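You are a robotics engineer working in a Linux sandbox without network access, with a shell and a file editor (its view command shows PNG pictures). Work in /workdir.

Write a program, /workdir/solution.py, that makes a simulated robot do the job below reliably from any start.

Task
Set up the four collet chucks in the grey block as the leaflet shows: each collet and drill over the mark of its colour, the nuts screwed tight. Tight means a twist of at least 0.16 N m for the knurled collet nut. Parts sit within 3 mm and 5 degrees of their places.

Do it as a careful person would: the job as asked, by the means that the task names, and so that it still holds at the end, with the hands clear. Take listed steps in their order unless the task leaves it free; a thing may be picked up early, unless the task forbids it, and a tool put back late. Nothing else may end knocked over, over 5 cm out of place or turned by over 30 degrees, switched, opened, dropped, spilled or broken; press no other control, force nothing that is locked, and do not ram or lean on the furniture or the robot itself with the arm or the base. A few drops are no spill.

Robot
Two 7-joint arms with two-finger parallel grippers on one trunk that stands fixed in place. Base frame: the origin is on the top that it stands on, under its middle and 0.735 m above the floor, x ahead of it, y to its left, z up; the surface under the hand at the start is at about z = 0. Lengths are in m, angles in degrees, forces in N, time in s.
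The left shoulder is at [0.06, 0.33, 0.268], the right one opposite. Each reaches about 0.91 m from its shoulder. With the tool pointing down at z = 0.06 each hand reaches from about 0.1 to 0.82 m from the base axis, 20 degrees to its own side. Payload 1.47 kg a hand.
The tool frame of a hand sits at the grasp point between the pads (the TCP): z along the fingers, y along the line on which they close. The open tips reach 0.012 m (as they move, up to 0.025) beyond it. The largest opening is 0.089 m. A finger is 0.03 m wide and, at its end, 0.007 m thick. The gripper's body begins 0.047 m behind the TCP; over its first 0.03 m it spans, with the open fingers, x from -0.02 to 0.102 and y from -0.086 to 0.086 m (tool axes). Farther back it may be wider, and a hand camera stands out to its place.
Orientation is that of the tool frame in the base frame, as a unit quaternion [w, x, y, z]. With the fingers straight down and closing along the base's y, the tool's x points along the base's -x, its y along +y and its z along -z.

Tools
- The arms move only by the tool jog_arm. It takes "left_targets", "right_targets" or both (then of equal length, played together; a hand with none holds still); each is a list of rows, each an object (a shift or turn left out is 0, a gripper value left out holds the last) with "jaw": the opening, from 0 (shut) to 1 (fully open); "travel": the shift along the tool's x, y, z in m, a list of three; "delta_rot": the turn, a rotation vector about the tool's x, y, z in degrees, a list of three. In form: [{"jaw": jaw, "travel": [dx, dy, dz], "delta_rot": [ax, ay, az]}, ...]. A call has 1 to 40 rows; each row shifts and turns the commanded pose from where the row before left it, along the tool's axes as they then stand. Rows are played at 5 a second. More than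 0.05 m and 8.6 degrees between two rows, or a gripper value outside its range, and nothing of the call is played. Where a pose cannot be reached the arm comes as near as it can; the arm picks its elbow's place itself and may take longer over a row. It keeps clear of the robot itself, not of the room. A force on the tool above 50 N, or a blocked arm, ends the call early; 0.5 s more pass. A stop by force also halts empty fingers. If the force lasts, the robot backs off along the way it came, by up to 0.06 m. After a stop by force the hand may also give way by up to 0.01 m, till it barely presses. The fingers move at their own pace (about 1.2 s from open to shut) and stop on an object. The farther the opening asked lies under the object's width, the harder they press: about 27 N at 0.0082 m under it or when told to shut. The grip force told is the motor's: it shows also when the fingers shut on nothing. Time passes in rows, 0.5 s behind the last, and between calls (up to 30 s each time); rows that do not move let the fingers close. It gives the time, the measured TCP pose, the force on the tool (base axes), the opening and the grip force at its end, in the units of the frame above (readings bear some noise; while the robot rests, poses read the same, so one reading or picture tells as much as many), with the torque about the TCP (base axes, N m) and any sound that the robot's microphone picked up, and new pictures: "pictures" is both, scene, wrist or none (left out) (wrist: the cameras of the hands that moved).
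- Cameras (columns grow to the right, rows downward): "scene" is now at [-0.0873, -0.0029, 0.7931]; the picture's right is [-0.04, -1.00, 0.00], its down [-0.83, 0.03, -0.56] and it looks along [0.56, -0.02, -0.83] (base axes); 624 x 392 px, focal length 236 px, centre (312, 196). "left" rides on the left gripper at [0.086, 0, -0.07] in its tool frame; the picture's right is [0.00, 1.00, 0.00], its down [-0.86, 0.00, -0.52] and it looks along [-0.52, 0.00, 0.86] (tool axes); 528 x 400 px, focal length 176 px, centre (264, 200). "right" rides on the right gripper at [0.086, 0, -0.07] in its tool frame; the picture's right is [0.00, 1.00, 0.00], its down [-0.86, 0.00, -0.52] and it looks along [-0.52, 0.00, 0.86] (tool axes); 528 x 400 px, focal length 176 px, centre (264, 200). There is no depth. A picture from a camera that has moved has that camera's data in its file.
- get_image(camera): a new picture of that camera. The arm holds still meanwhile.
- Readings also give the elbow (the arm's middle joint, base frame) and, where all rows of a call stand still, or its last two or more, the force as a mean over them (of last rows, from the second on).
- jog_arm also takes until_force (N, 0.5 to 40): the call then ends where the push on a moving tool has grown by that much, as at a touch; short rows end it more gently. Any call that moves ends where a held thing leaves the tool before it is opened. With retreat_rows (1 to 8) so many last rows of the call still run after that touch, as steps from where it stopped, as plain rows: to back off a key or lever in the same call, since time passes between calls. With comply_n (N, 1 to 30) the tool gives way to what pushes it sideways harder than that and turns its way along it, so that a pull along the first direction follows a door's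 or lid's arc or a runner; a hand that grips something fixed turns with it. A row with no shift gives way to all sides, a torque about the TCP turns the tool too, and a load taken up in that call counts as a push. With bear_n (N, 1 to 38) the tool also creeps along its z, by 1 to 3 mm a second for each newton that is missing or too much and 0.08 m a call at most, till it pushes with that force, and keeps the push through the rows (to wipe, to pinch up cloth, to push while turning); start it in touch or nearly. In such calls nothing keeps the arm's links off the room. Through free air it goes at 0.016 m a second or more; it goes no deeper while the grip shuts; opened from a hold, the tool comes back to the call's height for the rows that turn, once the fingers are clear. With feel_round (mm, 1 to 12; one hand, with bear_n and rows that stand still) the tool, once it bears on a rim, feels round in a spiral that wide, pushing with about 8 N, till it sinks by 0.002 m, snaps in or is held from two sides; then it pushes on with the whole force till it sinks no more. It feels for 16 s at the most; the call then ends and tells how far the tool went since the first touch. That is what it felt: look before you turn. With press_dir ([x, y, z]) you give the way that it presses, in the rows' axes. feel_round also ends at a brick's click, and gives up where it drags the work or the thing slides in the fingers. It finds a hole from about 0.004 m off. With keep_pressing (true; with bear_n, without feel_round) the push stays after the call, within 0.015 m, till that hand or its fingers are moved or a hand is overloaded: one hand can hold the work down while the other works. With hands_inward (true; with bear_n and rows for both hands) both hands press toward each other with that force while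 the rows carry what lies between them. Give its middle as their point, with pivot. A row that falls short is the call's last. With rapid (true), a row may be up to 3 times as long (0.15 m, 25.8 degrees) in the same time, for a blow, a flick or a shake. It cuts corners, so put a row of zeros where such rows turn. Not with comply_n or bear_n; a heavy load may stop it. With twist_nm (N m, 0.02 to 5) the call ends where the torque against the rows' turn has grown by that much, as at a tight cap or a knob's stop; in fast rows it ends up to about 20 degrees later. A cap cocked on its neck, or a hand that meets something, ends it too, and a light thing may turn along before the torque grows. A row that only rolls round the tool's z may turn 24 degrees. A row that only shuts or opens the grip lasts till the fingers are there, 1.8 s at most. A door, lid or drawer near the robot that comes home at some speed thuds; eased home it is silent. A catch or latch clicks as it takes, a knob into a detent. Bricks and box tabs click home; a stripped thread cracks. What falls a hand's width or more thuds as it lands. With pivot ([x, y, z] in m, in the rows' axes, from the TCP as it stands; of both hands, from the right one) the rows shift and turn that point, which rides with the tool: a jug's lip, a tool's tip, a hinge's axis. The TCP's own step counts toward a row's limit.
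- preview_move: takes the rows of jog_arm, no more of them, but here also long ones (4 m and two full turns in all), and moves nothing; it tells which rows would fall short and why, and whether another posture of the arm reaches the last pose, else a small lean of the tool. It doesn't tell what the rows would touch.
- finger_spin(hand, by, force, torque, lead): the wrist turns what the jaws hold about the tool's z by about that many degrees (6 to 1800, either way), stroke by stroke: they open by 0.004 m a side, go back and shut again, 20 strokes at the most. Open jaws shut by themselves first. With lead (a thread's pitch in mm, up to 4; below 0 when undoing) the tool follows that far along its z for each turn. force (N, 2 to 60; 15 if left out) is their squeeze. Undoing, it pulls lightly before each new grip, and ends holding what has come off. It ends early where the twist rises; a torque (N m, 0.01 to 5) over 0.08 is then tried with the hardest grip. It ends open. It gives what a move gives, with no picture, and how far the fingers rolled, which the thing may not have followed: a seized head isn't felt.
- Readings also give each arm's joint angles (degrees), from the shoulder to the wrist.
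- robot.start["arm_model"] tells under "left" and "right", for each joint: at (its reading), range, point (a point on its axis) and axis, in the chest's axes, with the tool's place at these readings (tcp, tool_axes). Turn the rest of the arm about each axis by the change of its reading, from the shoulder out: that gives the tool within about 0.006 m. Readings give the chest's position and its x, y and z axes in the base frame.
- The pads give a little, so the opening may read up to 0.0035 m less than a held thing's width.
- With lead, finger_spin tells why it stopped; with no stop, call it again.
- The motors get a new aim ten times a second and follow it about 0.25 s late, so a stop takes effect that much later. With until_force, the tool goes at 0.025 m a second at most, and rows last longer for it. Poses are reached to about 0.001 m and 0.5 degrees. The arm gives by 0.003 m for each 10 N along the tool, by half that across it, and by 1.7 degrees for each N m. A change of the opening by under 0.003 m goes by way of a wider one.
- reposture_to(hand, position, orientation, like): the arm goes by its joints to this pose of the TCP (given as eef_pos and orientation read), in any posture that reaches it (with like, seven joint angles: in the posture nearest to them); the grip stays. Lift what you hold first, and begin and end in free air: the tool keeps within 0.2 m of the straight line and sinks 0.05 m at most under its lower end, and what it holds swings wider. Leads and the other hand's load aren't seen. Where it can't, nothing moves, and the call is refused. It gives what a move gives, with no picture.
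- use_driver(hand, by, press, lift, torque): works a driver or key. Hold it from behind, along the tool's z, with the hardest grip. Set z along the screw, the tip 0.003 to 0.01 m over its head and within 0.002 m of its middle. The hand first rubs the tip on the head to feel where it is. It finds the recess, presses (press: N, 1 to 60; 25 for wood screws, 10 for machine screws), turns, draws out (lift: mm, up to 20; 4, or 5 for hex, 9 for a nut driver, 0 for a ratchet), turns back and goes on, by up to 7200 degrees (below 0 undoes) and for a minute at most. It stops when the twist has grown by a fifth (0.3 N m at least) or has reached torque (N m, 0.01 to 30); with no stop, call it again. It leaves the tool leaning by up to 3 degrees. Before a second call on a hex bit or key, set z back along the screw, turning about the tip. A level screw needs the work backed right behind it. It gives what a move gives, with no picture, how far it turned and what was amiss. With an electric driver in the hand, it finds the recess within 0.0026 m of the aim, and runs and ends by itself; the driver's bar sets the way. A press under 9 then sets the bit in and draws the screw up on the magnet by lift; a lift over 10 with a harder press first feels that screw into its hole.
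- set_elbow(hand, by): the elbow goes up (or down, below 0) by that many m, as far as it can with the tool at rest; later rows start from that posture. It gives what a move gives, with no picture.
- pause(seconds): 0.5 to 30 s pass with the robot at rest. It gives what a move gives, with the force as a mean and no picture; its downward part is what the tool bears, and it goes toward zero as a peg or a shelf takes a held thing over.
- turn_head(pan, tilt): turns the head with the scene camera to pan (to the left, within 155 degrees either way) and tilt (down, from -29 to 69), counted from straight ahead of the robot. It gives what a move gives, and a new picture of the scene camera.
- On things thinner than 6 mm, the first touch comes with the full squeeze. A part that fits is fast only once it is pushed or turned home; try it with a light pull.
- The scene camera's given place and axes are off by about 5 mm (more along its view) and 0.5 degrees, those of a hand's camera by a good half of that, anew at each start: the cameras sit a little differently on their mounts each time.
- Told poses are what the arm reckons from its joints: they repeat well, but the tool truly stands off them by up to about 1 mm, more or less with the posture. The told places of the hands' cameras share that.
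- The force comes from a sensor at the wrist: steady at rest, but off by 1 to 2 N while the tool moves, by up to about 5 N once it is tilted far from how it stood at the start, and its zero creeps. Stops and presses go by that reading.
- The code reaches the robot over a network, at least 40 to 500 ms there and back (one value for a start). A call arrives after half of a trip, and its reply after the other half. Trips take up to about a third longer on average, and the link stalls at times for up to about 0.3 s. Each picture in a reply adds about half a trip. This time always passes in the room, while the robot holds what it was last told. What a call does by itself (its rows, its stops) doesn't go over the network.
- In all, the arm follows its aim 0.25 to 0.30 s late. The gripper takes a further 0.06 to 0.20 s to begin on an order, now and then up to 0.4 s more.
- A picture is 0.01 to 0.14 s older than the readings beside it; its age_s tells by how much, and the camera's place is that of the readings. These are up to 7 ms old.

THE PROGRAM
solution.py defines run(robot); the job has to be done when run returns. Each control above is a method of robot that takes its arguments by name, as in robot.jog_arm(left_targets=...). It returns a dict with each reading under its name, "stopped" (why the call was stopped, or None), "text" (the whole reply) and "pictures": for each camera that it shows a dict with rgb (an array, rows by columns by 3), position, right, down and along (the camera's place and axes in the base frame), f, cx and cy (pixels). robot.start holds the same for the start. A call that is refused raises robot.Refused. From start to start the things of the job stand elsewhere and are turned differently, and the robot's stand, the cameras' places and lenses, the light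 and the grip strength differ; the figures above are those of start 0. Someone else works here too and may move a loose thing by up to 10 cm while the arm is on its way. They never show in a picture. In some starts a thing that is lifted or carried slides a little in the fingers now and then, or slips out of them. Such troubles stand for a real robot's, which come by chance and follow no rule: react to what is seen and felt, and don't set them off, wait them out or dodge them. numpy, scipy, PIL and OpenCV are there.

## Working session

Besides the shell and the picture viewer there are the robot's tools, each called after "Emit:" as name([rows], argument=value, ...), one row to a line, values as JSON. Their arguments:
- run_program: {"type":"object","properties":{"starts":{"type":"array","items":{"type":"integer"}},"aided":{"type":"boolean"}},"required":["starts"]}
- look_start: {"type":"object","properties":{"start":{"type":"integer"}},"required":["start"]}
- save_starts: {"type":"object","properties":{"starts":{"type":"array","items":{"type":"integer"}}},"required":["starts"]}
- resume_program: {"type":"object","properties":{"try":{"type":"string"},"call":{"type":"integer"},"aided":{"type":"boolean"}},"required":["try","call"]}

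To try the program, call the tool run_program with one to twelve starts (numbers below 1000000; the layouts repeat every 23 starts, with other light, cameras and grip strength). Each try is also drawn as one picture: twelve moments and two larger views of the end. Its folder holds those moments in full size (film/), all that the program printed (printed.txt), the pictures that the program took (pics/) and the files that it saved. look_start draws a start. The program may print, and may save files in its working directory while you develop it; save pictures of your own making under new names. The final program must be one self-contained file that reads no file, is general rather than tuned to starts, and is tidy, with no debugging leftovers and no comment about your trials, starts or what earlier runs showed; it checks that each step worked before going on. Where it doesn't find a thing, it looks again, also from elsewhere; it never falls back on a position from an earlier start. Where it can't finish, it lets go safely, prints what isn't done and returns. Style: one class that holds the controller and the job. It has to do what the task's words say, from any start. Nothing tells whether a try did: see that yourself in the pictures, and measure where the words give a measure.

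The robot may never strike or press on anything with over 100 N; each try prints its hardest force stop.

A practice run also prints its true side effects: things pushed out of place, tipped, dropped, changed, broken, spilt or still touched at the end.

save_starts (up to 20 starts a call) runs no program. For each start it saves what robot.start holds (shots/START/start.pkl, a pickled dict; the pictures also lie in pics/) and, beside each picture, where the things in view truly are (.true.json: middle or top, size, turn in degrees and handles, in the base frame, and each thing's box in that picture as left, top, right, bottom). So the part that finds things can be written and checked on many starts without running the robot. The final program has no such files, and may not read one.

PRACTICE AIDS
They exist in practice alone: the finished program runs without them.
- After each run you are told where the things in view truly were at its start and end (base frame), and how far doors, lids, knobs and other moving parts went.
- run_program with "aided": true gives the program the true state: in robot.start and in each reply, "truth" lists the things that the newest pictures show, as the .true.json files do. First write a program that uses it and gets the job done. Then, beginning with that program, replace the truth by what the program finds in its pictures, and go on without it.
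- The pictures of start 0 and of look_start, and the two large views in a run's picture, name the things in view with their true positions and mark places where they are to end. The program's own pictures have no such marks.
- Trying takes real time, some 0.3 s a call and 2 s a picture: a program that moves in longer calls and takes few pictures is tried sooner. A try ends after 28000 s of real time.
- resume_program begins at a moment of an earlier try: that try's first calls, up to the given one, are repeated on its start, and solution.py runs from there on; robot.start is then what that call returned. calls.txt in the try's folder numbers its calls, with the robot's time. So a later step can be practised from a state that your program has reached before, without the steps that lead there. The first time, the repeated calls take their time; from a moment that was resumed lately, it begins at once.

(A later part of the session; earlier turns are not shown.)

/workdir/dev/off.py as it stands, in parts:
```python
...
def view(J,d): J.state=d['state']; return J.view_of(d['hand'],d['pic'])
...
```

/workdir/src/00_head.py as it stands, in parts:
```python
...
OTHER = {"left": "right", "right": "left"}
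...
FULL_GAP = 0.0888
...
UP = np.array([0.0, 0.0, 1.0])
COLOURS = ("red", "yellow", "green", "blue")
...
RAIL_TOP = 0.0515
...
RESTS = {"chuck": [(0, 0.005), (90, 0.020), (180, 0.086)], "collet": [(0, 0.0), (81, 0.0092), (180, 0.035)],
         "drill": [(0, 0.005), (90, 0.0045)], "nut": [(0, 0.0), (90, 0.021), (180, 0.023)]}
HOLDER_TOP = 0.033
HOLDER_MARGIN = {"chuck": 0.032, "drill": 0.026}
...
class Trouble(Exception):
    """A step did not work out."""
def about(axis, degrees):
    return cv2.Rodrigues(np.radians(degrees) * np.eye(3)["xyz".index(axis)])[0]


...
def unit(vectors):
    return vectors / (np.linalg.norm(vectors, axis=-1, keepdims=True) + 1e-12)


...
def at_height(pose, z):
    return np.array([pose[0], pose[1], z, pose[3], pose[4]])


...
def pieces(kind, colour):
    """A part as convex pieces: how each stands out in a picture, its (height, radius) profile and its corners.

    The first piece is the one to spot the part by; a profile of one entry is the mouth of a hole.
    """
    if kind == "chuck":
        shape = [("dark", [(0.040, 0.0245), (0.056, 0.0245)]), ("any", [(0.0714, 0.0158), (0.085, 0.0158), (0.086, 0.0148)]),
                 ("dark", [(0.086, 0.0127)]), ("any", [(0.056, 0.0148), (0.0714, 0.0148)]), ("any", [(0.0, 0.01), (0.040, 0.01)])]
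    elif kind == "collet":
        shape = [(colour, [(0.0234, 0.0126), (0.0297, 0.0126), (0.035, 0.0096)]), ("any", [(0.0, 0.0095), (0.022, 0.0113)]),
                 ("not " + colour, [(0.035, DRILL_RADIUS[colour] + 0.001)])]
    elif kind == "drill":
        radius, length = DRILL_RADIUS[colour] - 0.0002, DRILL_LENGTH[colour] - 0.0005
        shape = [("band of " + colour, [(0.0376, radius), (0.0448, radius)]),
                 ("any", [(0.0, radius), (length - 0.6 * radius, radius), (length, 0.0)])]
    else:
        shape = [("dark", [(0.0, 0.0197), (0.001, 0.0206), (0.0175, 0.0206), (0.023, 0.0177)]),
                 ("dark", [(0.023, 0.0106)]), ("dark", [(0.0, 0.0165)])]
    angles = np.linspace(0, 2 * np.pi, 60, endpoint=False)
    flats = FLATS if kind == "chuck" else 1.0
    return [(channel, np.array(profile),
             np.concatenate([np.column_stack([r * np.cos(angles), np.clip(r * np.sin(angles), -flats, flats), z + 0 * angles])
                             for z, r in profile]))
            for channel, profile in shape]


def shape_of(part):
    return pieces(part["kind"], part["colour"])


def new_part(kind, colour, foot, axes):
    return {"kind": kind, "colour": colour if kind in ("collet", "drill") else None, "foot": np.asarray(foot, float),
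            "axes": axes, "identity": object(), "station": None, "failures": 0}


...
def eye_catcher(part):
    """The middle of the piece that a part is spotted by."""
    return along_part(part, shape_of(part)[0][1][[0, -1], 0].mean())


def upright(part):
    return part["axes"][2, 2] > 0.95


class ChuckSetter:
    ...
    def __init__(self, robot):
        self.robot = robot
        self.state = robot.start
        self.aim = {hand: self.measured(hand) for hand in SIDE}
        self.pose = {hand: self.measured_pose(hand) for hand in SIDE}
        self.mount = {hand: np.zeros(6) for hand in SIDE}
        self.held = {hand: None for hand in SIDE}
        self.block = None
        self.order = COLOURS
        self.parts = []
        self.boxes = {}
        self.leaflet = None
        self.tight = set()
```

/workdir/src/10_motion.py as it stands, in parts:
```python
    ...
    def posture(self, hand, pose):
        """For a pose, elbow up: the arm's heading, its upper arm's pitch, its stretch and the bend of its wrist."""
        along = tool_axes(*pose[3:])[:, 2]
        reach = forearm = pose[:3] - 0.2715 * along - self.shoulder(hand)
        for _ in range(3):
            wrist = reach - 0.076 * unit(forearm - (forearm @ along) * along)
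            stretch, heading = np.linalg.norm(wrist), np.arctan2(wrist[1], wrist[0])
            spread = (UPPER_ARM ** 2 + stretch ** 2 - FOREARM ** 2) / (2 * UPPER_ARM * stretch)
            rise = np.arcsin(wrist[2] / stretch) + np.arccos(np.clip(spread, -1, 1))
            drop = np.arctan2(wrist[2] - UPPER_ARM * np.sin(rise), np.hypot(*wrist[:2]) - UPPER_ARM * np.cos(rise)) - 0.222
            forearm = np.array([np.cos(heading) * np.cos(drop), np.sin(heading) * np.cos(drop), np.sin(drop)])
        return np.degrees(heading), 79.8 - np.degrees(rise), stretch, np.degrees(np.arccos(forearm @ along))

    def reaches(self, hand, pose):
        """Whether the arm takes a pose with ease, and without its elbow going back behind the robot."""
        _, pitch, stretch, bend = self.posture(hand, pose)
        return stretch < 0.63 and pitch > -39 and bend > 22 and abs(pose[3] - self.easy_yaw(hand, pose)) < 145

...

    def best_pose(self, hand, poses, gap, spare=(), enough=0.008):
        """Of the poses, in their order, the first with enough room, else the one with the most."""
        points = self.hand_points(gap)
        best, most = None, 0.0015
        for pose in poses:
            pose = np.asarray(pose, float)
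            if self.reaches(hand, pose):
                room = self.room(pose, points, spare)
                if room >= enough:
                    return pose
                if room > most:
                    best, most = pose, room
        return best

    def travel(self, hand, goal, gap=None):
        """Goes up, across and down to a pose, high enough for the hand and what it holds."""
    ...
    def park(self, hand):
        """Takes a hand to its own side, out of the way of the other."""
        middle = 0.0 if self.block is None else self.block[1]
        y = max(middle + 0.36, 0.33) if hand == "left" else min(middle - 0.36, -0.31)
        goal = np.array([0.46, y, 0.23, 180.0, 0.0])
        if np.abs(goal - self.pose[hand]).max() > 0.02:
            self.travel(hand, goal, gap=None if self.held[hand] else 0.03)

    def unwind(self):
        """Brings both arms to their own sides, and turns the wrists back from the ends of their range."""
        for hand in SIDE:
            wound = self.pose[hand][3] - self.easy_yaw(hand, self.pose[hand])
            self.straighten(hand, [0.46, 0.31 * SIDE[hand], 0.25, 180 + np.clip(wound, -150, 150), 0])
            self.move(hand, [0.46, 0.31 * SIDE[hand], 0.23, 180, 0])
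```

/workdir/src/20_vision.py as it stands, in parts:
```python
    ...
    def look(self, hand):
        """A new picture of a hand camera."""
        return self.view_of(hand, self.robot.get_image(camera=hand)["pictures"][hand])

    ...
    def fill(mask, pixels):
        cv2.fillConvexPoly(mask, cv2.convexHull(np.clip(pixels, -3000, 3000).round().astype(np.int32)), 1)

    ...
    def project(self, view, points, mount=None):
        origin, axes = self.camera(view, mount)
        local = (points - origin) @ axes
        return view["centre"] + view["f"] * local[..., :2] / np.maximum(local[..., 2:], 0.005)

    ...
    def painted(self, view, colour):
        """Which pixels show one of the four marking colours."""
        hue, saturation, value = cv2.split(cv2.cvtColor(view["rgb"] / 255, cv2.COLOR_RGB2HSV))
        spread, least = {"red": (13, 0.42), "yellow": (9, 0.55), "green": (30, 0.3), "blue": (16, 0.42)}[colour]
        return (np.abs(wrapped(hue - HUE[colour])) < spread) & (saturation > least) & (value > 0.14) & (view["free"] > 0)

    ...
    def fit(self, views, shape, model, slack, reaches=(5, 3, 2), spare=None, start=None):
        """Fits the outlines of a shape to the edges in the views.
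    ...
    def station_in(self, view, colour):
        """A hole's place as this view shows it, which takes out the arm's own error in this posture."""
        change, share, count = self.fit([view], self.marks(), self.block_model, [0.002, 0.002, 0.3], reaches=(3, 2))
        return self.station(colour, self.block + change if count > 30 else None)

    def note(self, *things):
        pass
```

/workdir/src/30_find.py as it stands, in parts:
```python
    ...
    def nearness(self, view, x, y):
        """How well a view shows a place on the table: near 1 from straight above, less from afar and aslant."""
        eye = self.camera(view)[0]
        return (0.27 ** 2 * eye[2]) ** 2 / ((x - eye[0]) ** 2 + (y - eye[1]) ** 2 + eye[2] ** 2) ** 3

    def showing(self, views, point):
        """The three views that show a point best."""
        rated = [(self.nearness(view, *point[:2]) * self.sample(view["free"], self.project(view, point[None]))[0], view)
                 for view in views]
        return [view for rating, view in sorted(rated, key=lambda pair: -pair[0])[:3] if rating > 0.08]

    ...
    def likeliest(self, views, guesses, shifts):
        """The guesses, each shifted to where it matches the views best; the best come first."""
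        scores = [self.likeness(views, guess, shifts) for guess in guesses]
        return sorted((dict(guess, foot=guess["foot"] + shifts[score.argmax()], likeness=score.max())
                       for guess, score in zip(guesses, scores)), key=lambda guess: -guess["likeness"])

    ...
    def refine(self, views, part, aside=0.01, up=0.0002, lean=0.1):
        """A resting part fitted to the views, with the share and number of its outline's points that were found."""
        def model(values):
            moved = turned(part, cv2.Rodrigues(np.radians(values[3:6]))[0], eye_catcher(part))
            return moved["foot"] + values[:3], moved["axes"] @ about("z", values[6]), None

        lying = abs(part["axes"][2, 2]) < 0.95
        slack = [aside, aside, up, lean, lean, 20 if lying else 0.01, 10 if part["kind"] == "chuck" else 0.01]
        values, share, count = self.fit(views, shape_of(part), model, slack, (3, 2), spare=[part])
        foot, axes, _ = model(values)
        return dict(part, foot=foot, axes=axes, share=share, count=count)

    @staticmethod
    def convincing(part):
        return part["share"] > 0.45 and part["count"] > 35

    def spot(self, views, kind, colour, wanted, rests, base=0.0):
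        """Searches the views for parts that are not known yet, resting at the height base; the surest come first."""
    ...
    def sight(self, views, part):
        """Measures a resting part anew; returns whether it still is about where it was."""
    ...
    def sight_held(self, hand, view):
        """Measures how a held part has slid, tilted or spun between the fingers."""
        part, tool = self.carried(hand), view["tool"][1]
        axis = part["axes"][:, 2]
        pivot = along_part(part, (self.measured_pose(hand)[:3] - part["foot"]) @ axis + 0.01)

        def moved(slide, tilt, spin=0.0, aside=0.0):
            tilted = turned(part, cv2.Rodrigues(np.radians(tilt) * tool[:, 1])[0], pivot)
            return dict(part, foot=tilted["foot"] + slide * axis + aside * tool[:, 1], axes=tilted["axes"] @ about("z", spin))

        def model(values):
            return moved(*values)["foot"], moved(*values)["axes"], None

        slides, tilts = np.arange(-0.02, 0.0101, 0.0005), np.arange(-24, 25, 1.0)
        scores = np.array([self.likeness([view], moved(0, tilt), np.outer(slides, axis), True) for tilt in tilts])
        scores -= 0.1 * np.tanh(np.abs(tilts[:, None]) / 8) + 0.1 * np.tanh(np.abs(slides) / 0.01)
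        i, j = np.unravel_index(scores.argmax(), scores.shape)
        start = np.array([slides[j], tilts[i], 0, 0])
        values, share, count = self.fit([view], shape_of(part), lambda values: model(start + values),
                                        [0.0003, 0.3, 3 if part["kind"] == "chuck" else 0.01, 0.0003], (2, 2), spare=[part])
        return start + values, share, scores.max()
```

View /tmp/m.png

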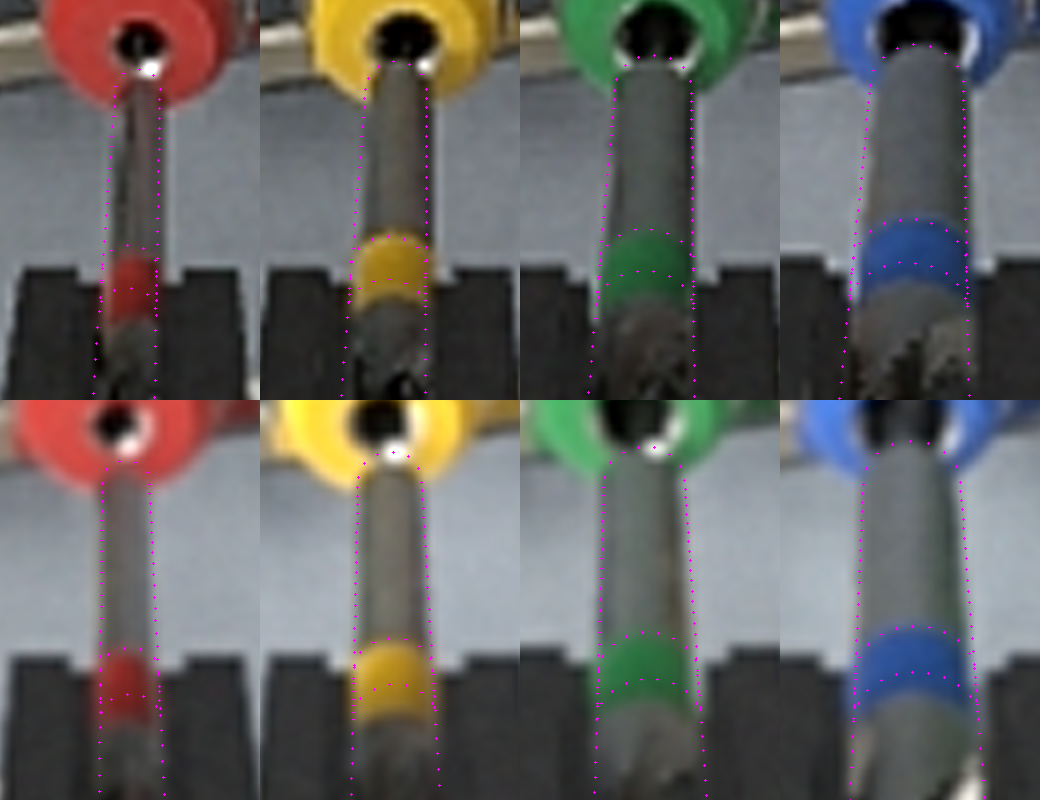

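```bash
cd /workdir; sed -i 's/(0.0376, radius), (0.0448, radius)/(0.038, radius), (0.048, radius)/' src/00_head.py; python3 - <<'E'
s=open('src/30_find.py').read()
s=s.replace('''[0.0003, 0.3, 3 if part["kind"] == "chuck" else 0.01, 0.0003], (2, 2), spare=[part])''','''[0.001, 0.5 if part["kind"] == "drill" else 4, 3 if part["kind"] == "chuck" else 0.01, 0.0003], (3, 2, 2), spare=[part])''')
open('src/30_find.py','w').write(s)
E
python3 /tmp/c.py drill,nut,collet,chuck 012_start0 014_start7 014_start15 | awk -F'|' '{ if ($1 ~ /dri/) print; else print substr($1,1,17) $3 $4 $5 $6}' | sed -E 's/ [01]\.[0-9]+\)/)/g'
```

```text
start0/v016 chu   -0.1 0.1 (0.84)  -0.1 0.1 (0.83)  -0.1 0.1 (0.83)  -1.0 0.5 (0.83) 
start0/v021 chu   -0.6 0.6 (0.89)  -0.6 0.6 (0.89)  -0.6 0.5 (0.89)  -1.5 0.9 (0.84) 
start0/v026 chu   -0.5 0.1 (0.87)  -0.6 0.1 (0.87)  -0.5 0.1 (0.87)  -1.5 0.6 (0.77) 
start0/v031 chu   0.1 -0.0 (0.85)  0.1 -0.0 (0.85)  -0.0 -0.0 (0.85)  -0.4 0.3 (0.86) 
start0/v036 col   0.0 -0.3 (0.82)  0.0 -0.2 (0.83)  0.3 3.0 (0.78)  -1.3 -7.2 (0.64) 
start0/v041 col   0.1 0.2 (0.87)  0.1 0.3 (0.87)  0.1 0.6 (0.87)  -1.3 -6.5 (0.70) 
start0/v046 col   0.2 0.6 (0.82)  0.1 0.6 (0.82)  0.3 0.8 (0.83)  -1.2 -5.9 (0.68) 
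start0/v051 col   -1.1 0.6 (0.76)  -1.1 0.6 (0.76)  -0.9 0.6 (0.76)  -2.7 -6.3 (0.66) 
start0/v056 dri  [-0.3  0.6] 0.50 27 | [0.3 0.2] 0.67 68 | 0.8 -0.1 (0.77) | 1.6 0.0 (0.78) | 2.6 6.0 (0.74) | 2.6 6.0 (0.75) |
start0/v061 dri  [ 0.1 -0.4] 0.74 34 | [ 0.5 -0.6] 0.81 71 | -1.1 -0.0 (0.81) | -1.0 0.0 (0.81) | -0.7 0.8 (0.74) | -1.6 -0.7 (0.79) |
start0/v066 dri  [-0.5  0.3] 0.60 32 | [-0.1  0.2] 0.76 78 | 0.1 0.1 (0.78) | 0.1 0.1 (0.78) | 0.1 0.7 (0.81) | -0.4 0.9 (0.81) |
start0/v071 dri  [ 0.3 -0.6] 0.70 43 | [ 0.2 -0.2] 0.83 95 | 0.5 -0.1 (0.75) | 0.5 -0.1 (0.75) | 0.4 -0.1 (0.75) | 0.3 0.1 (0.75) |
start0/v076 nut   -0.3 0.2 (0.99)  -0.3 0.2 (0.98)  -0.3 0.3 (0.98)  -0.5 -0.1 (0.98) 
start0/v082 nut   -0.8 0.5 (0.92)  -0.8 0.5 (0.92)  -0.7 0.6 (0.93)  -1.3 0.2 (0.93) 
start0/v088 nut   -0.4 1.8 (0.94)  -0.5 1.8 (0.94)  -0.3 1.9 (0.93)  -0.8 1.6 (0.97) 
start7/v016 chu   -0.7 -0.1 (0.92)  -0.7 -0.1 (0.91)  -0.8 -0.1 (0.91)  -1.2 -0.1 (0.81) 
start7/v021 chu   -0.0 -0.3 (0.91)  0.0 -0.3 (0.91)  -0.2 -0.3 (0.91)  -0.3 -0.1 (0.92) 
start7/v026 chu   0.1 0.3 (0.90)  0.0 0.3 (0.89)  -0.1 0.3 (0.91)  -0.1 0.4 (0.88) 
start7/v031 chu  
start7/v036 col   0.4 0.2 (0.87)  0.4 0.2 (0.87)  0.3 0.3 (0.87)  0.0 -0.7 (0.77) 
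start7/v041 col   -1.2 0.9 (0.73)  -1.3 1.1 (0.74)  -1.1 2.1 (0.67)  -1.8 -5.4 (0.46) 
start7/v046 col  
start7/v047 col  
start7/v048 col   0.1 0.1 (0.70)  0.1 0.2 (0.70)  0.1 0.2 (0.70)  -0.5 -2.8 (0.60) 
start7/v053 dri  [0.4 0.2] 0.60 38 | [0.5 0. ] 0.62 76 | 0.3 -0.1 (0.69) | 0.3 -0.0 (0.70) | 0.9 4.9 (0.61) | -0.3 -1.7 (0.73) |
start7/v058 dri  [0.1 0.3] 0.60 43 | [0.4 0.7] 0.58 80 | 0.4 -0.2 (0.65) | 0.4 -0.2 (0.65) | 0.3 -0.2 (0.65) | 0.1 -0.0 (0.65) |
start7/v063 dri  [-0.4  0.9] 0.70 57 | [-0.  1.] 0.68 77 | -0.1 -0.7 (0.67) | -0.1 -0.1 (0.69) | -0.1 -0.7 (0.66) | -0.5 -0.7 (0.70) |
start7/v068 nut   0.0 1.2 (0.84)  -0.0 1.3 (0.84)  -0.2 1.4 (0.83)  0.2 1.1 (0.85) 
start7/v074 nut   0.3 6.6 (0.69)  0.0 6.0 (0.71)  0.2 6.5 (0.69)  -0.5 8.7 (0.61) 
start7/v080 nut   0.2 0.6 (0.96)  0.2 0.6 (0.97)  0.1 0.7 (0.97)  0.0 0.2 (0.99) 
start15/v016 chu  0.2 0.0 (0.84)  0.2 0.1 (0.84)  0.3 0.0 (0.85)  -0.7 0.3 (0.85) 
start15/v021 chu  0.1 0.1 (0.93)  0.1 0.1 (0.93)  0.2 0.1 (0.93)  -0.7 0.2 (0.93) 
start15/v026 chu  -0.9 0.4 (0.92)  -1.0 0.3 (0.92)  -0.9 0.4 (0.92)  -2.7 1.5 (0.72) 
start15/v031 chu  0.1 0.2 (0.93)  0.1 0.2 (0.92)  0.2 0.2 (0.93)  -0.7 0.5 (0.86) 
start15/v036 col  0.1 -0.2 (0.76)  0.1 -0.0 (0.78)  0.2 0.5 (0.74)  -1.0 -5.9 (0.45) 
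start15/v041 col  -3.5 0.8 (0.85)  -3.6 1.1 (0.85)  -3.0 1.7 (0.80)  -5.6 0.6 (0.78) 
start15/v046 col  -0.3 0.2 (0.92)  -0.4 0.3 (0.92)  -0.2 0.3 (0.91)  -1.4 0.1 (0.89) 
start15/v051 col  -0.7 0.4 (0.89)  -0.8 0.4 (0.89)  -0.5 0.6 (0.90)  -1.9 -4.7 (0.68) 
start15/v056 dri  [-1.2 -0.8] 0.68 38 | [-0.7 -0.1] 0.59 65 | -0.1 -0.1 (0.76) | -0.1 -0.1 (0.75) | -0.4 2.9 (0.67) | -0.7 -0.0 (0.75) |
start15/v061 dri  [-1.  -0.4] 0.70 45 | [-0.3 -0.1] 0.54 69 | -0.0 -0.1 (0.74) | 0.0 -0.1 (0.74) | 1.7 3.9 (0.68) | 1.4 8.0 (0.64) |
start15/v066 dri  [-0.3  0.4] 0.56 41 | [-0.4  0.7] 0.64 93 | -0.5 0.1 (0.74) | -0.5 0.1 (0.74) | -0.3 0.1 (0.74) | -1.4 0.3 (0.77) |
start15/v071 dri  [ 0.3 -0.7] 0.59 49 | [-0.1  0. ] 0.62 93 | -0.1 -0.0 (0.81) | -0.1 -0.0 (0.81) | 0.0 0.5 (0.79) | -0.9 0.8 (0.84) |
start15/v076 nut  0.2 1.0 (0.96)  0.1 1.0 (0.96)  0.3 1.1 (0.96)  -0.4 0.8 (0.96) 
start15/v082 nut  -0.0 0.9 (0.99)  -0.0 1.0 (0.99)  0.1 1.1 (0.99)  -0.4 0.7 (0.98) 
start15/v088 nut  0.2 0.9 (0.97)  0.1 0.9 (0.97)  0.2 1.0 (0.97)  -0.2 0.6 (0.97) 
start15/v094 nut  -0.2 0.2 (0.97)  -0.2 0.2 (0.97)  -0.1 0.3 (0.96)  -0.8 -0.3 (0.96) 
```

```bash
cd /workdir; python3 - <<'E'
s=open('src/30_find.py').read()
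a=s.index("        start = np.array([slides[j]")
s=s[:a]+'''        start = np.array([slides[j], tilts[i], 0, 0])
        slack = [0.001, 0.5 if part["kind"] == "drill" else 4, 3 if part["kind"] == "chuck" else 0.01, 0.0003]
        values, share, _ = self.fit([view], shape_of(part), lambda values: model(start + values), slack, (3, 2, 2), spare=[part])
        slide, tilt, spin, _ = start + values
        self.note("held", part["kind"], slide * 1000, tilt, spin, share)
        if share > 0.4:
            slipped = abs(slide) > 0.0015 or abs(tilt) > 2
            part.update(moved(slide * slipped, tilt * slipped, spin))
            self.take_hold(hand, part)

    def in_seat(self, view, kind, colour, height):
        """Looks for a part on the station of a colour, about at a height; returns it as it sits there, or None."""
        guess = new_part(kind, colour, [*self.station_in(view, colour), height], about("z", self.block[2] + 90))
        guess = self.likeliest([view], [guess], np.outer(np.arange(-0.004, 0.03, 0.001), UP))[0]
        found = self.refine([view], guess, aside=0.0002, up=0.005)
        self.note("seat", kind, colour, found["foot"] * 1000, found["share"], found["count"], found["paint"])
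        return found if self.convincing(found) else None

    def missing(self):
        """How many parts of each kind and colour are unaccounted for."""
        counts = {("chuck", None): 4, ("nut", None): 4, **{pair: 1 for pair in itertools.product(("drill", "collet"), COLOURS)}}
        for part in self.parts:
            counts[part["kind"], part["colour"]] -= 1
        return {pair: count for pair, count in counts.items() if count > 0}

    def forget(self, part):
        self.parts = [other for other in self.parts if other["identity"] is not part["identity"]]
        self.last_seen = part["foot"][:2]

    def take_stock(self, views, fallen):
        """Checks the loose parts against the views and searches these for the missing ones, also for fallen ones if asked."""
        for part in list(self.parts):
            seeing = self.showing(views, eye_catcher(part))
            if not part["station"] and len(seeing) > 1 and self.nearness(seeing[0], *part["foot"][:2]) > 0.4:
                if not self.sight(seeing, part):
                    self.forget(part)
        for base, which in [(0.0, slice(1))] + fallen * [(0.0, slice(1, 3)), (HOLDER_TOP, slice(3)), (RAIL_TOP - 0.003, slice(3))]:
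            for (kind, colour), count in self.missing().items():
                found = self.spot(views, kind, colour, count, RESTS[kind][which], base)
                self.parts += found
                if kind in HOLDER_MARGIN and not base and any(map(upright, found)):
                    self.set_holder(kind)

    def set_holder(self, kind):
        """Takes the holder of the chucks or the drills to be the box round those that stand in it."""
        feet = [part["foot"][:2] for part in self.parts if part["kind"] == kind and upright(part) and not part["station"]]
        centre, size, yaw = cv2.minAreaRect(np.float32(feet) * 1000)
        self.boxes[kind, len(self.boxes)] = (np.array(centre) / 1000, yaw, np.array(size) / 2000 + HOLDER_MARGIN[kind], HOLDER_TOP)

    def look_down(self, x, y):
        """A view from over a place on the table as a list, which is empty if no hand can get there."""
        hand = "left" if y > self.block[1] else "right"
        poses = [[x, y, z, 180, lean] for lean in (0, -15) for z in (0.17, 0.21)]
        pose = self.best_pose(hand, poses, FULL_GAP, enough=0.03, least=0.025)
        if pose is None:
            return []
        self.use(hand)
        self.travel(hand, pose, gap=FULL_GAP)
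        return [self.look(hand)]

    def survey(self, hand):
        """Views of the table on a hand's side of the block."""
        offsets = [0.02, 0.14, 0.26, 0.37] if hand == "left" else [-0.10, -0.22, -0.33]
        places = [(0.51, offset) for offset in offsets] + [(0.38, offset) for offset in offsets[:0:-1]]
        return [view for x, offset in places for view in self.look_down(x, self.block[1] + offset)]

    def search(self, kind, colour):
        """Looks for a part from more and more places, beginning where something was last seen."""
        places = [(x, self.block[1] + offset) for x in (0.35, 0.46, 0.57) for offset in np.arange(-0.34, 0.40, 0.103)]
        places.sort(key=lambda place: np.hypot(*(np.subtract(place, self.last_seen))))
        views = []
        for first in range(0, len(places), 4):
            for x, y in sorted(places[first:first + 4], key=lambda place: place[1]):
                views += self.look_down(x, y)
            self.take_stock(views, fallen=True)
            if self.loose(kind, colour):
                return
        raise Trouble("it was not found")
'''
s=s.replace('''        return dict(part, foot=foot, axes=axes, share=share, count=count)

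    @staticmethod
    def convincing(part):
        return part["share"] > 0.45 and part["count"] > 35
''','''        part = dict(part, foot=foot, axes=axes, share=share, count=count / len(views))
        return dict(part, paint=max(self.paint_on(view, part) for view in views))

    def paint_on(self, view, part):
        """How much of a part's coloured piece shows its colour."""
        if not part["colour"]:
            return 1.0
        inside = np.zeros(view["free"].shape, np.uint8)
        self.fill(inside, self.project(view, part["foot"] + shape_of(part)[0][2] @ part["axes"].T))
        return (self.painted(view, part["colour"]) * inside).sum() / max(inside.sum(), 1)

    @staticmethod
    def convincing(part):
        return part["share"] > (0.35 if part["colour"] else 0.48) and part["count"] > (12 if part["colour"] else 25) and part["paint"] > 0.1
''')
open('src/30_find.py','w').write(s)

s=open('src/20_vision.py').read()
s=s.replace('''        hue, saturation, value = cv2.split(cv2.cvtColor(view["rgb"] / 255, cv2.COLOR_RGB2HSV))
''','''        if "hsv" not in view:
            view["hsv"] = cv2.split(cv2.cvtColor(view["rgb"] / 255, cv2.COLOR_RGB2HSV))
        hue, saturation, value = view["hsv"]
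''')
open('src/20_vision.py','w').write(s)

s=open('src/00_head.py').read()
s=s.replace("        self.tight = set()\n","        self.last_seen = np.array([0.45, 0.0])\n        self.tight = set()\n")
open('src/00_head.py','w').write(s)

s=open('src/10_motion.py').read()
s=s.replace('''    def best_pose(self, hand, poses, gap, spare=(), enough=0.008):''','''    def best_pose(self, hand, poses, gap, spare=(), enough=0.008, least=0.0015):''').replace("best, most = None, 0.0015","best, most = None, least")
s=s.replace("            if self.reaches(hand, pose):\n                room","            if self.reaches(hand, pose) and self.reaches(hand, at_height(pose, max(pose[2], 0.17))):\n                room")
s=s.replace('''    def unwind(self):''','''    def use(self, hand):
        self.park(OTHER[hand])

    def unwind(self):''')
s=s.replace('''        for _ in range(3):
            wrist = reach - 0.076 * unit(forearm - (forearm @ along) * along)
''','''        outward = np.cross(along, np.cross(UP, reach))
        for _ in range(4):
            sense = np.sign(forearm @ outward)
            wrist = reach - 0.076 * sense * unit(forearm - (forearm @ along) * along)
''').replace("stretch, np.degrees(np.arccos(forearm @ along))","stretch, sense * np.degrees(np.arccos(forearm @ along))").replace("and bend > 22 and","and abs(bend) > 22 and")
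open('src/10_motion.py','w').write(s)
E
cat dev/fk.py | head -40
```

```text
import pickle,numpy as np,os
from scipy.spatial.transform import Rotation as Ro
def fk(m,q):
    P=np.array(m['point']+[m['tcp']],float); A=np.array(m['axis'],float); T=np.array(m['tool_axes'])
    for i in range(7):
        R=Ro.from_rotvec(A[i]/np.linalg.norm(A[i])*(q[i]-m['at'][i]),degrees=True).as_matrix()
        P[i+1:]=P[i]+(P[i+1:]-P[i])@R.T; A[i+1:]=A[i+1:]@R.T; T=T@R.T
    return P+[0,0,.268],A,T
if __name__=='__main__':
  for s in sorted(map(int,os.listdir('shots'))):
    d=pickle.load(open(f'shots/{s}/start.pkl','rb')); o=[s]
    for h in('right','left'):
        m=d['arm_model'][h]; q0=np.array(m['at']); q1=np.array([2,-14.5,0,127,0,67.5,2])
        Ps=np.array([fk(m,q0+(q1-q0)*t)[0] for t in np.linspace(0,1,21)])
        o+=[h[0],q0[:3].round().astype(int),'tcp',Ps[0,-1].round(2),'y',Ps[:,-1,1].min().round(2),Ps[:,-1,1].max().round(2),'z',Ps[:,-1,2].min().round(2),'el',Ps[0,3,:2].round(2),Ps[:,3,:2].min(0).round(2)][:11 if h=='right' else 4]
    print(*o)
```

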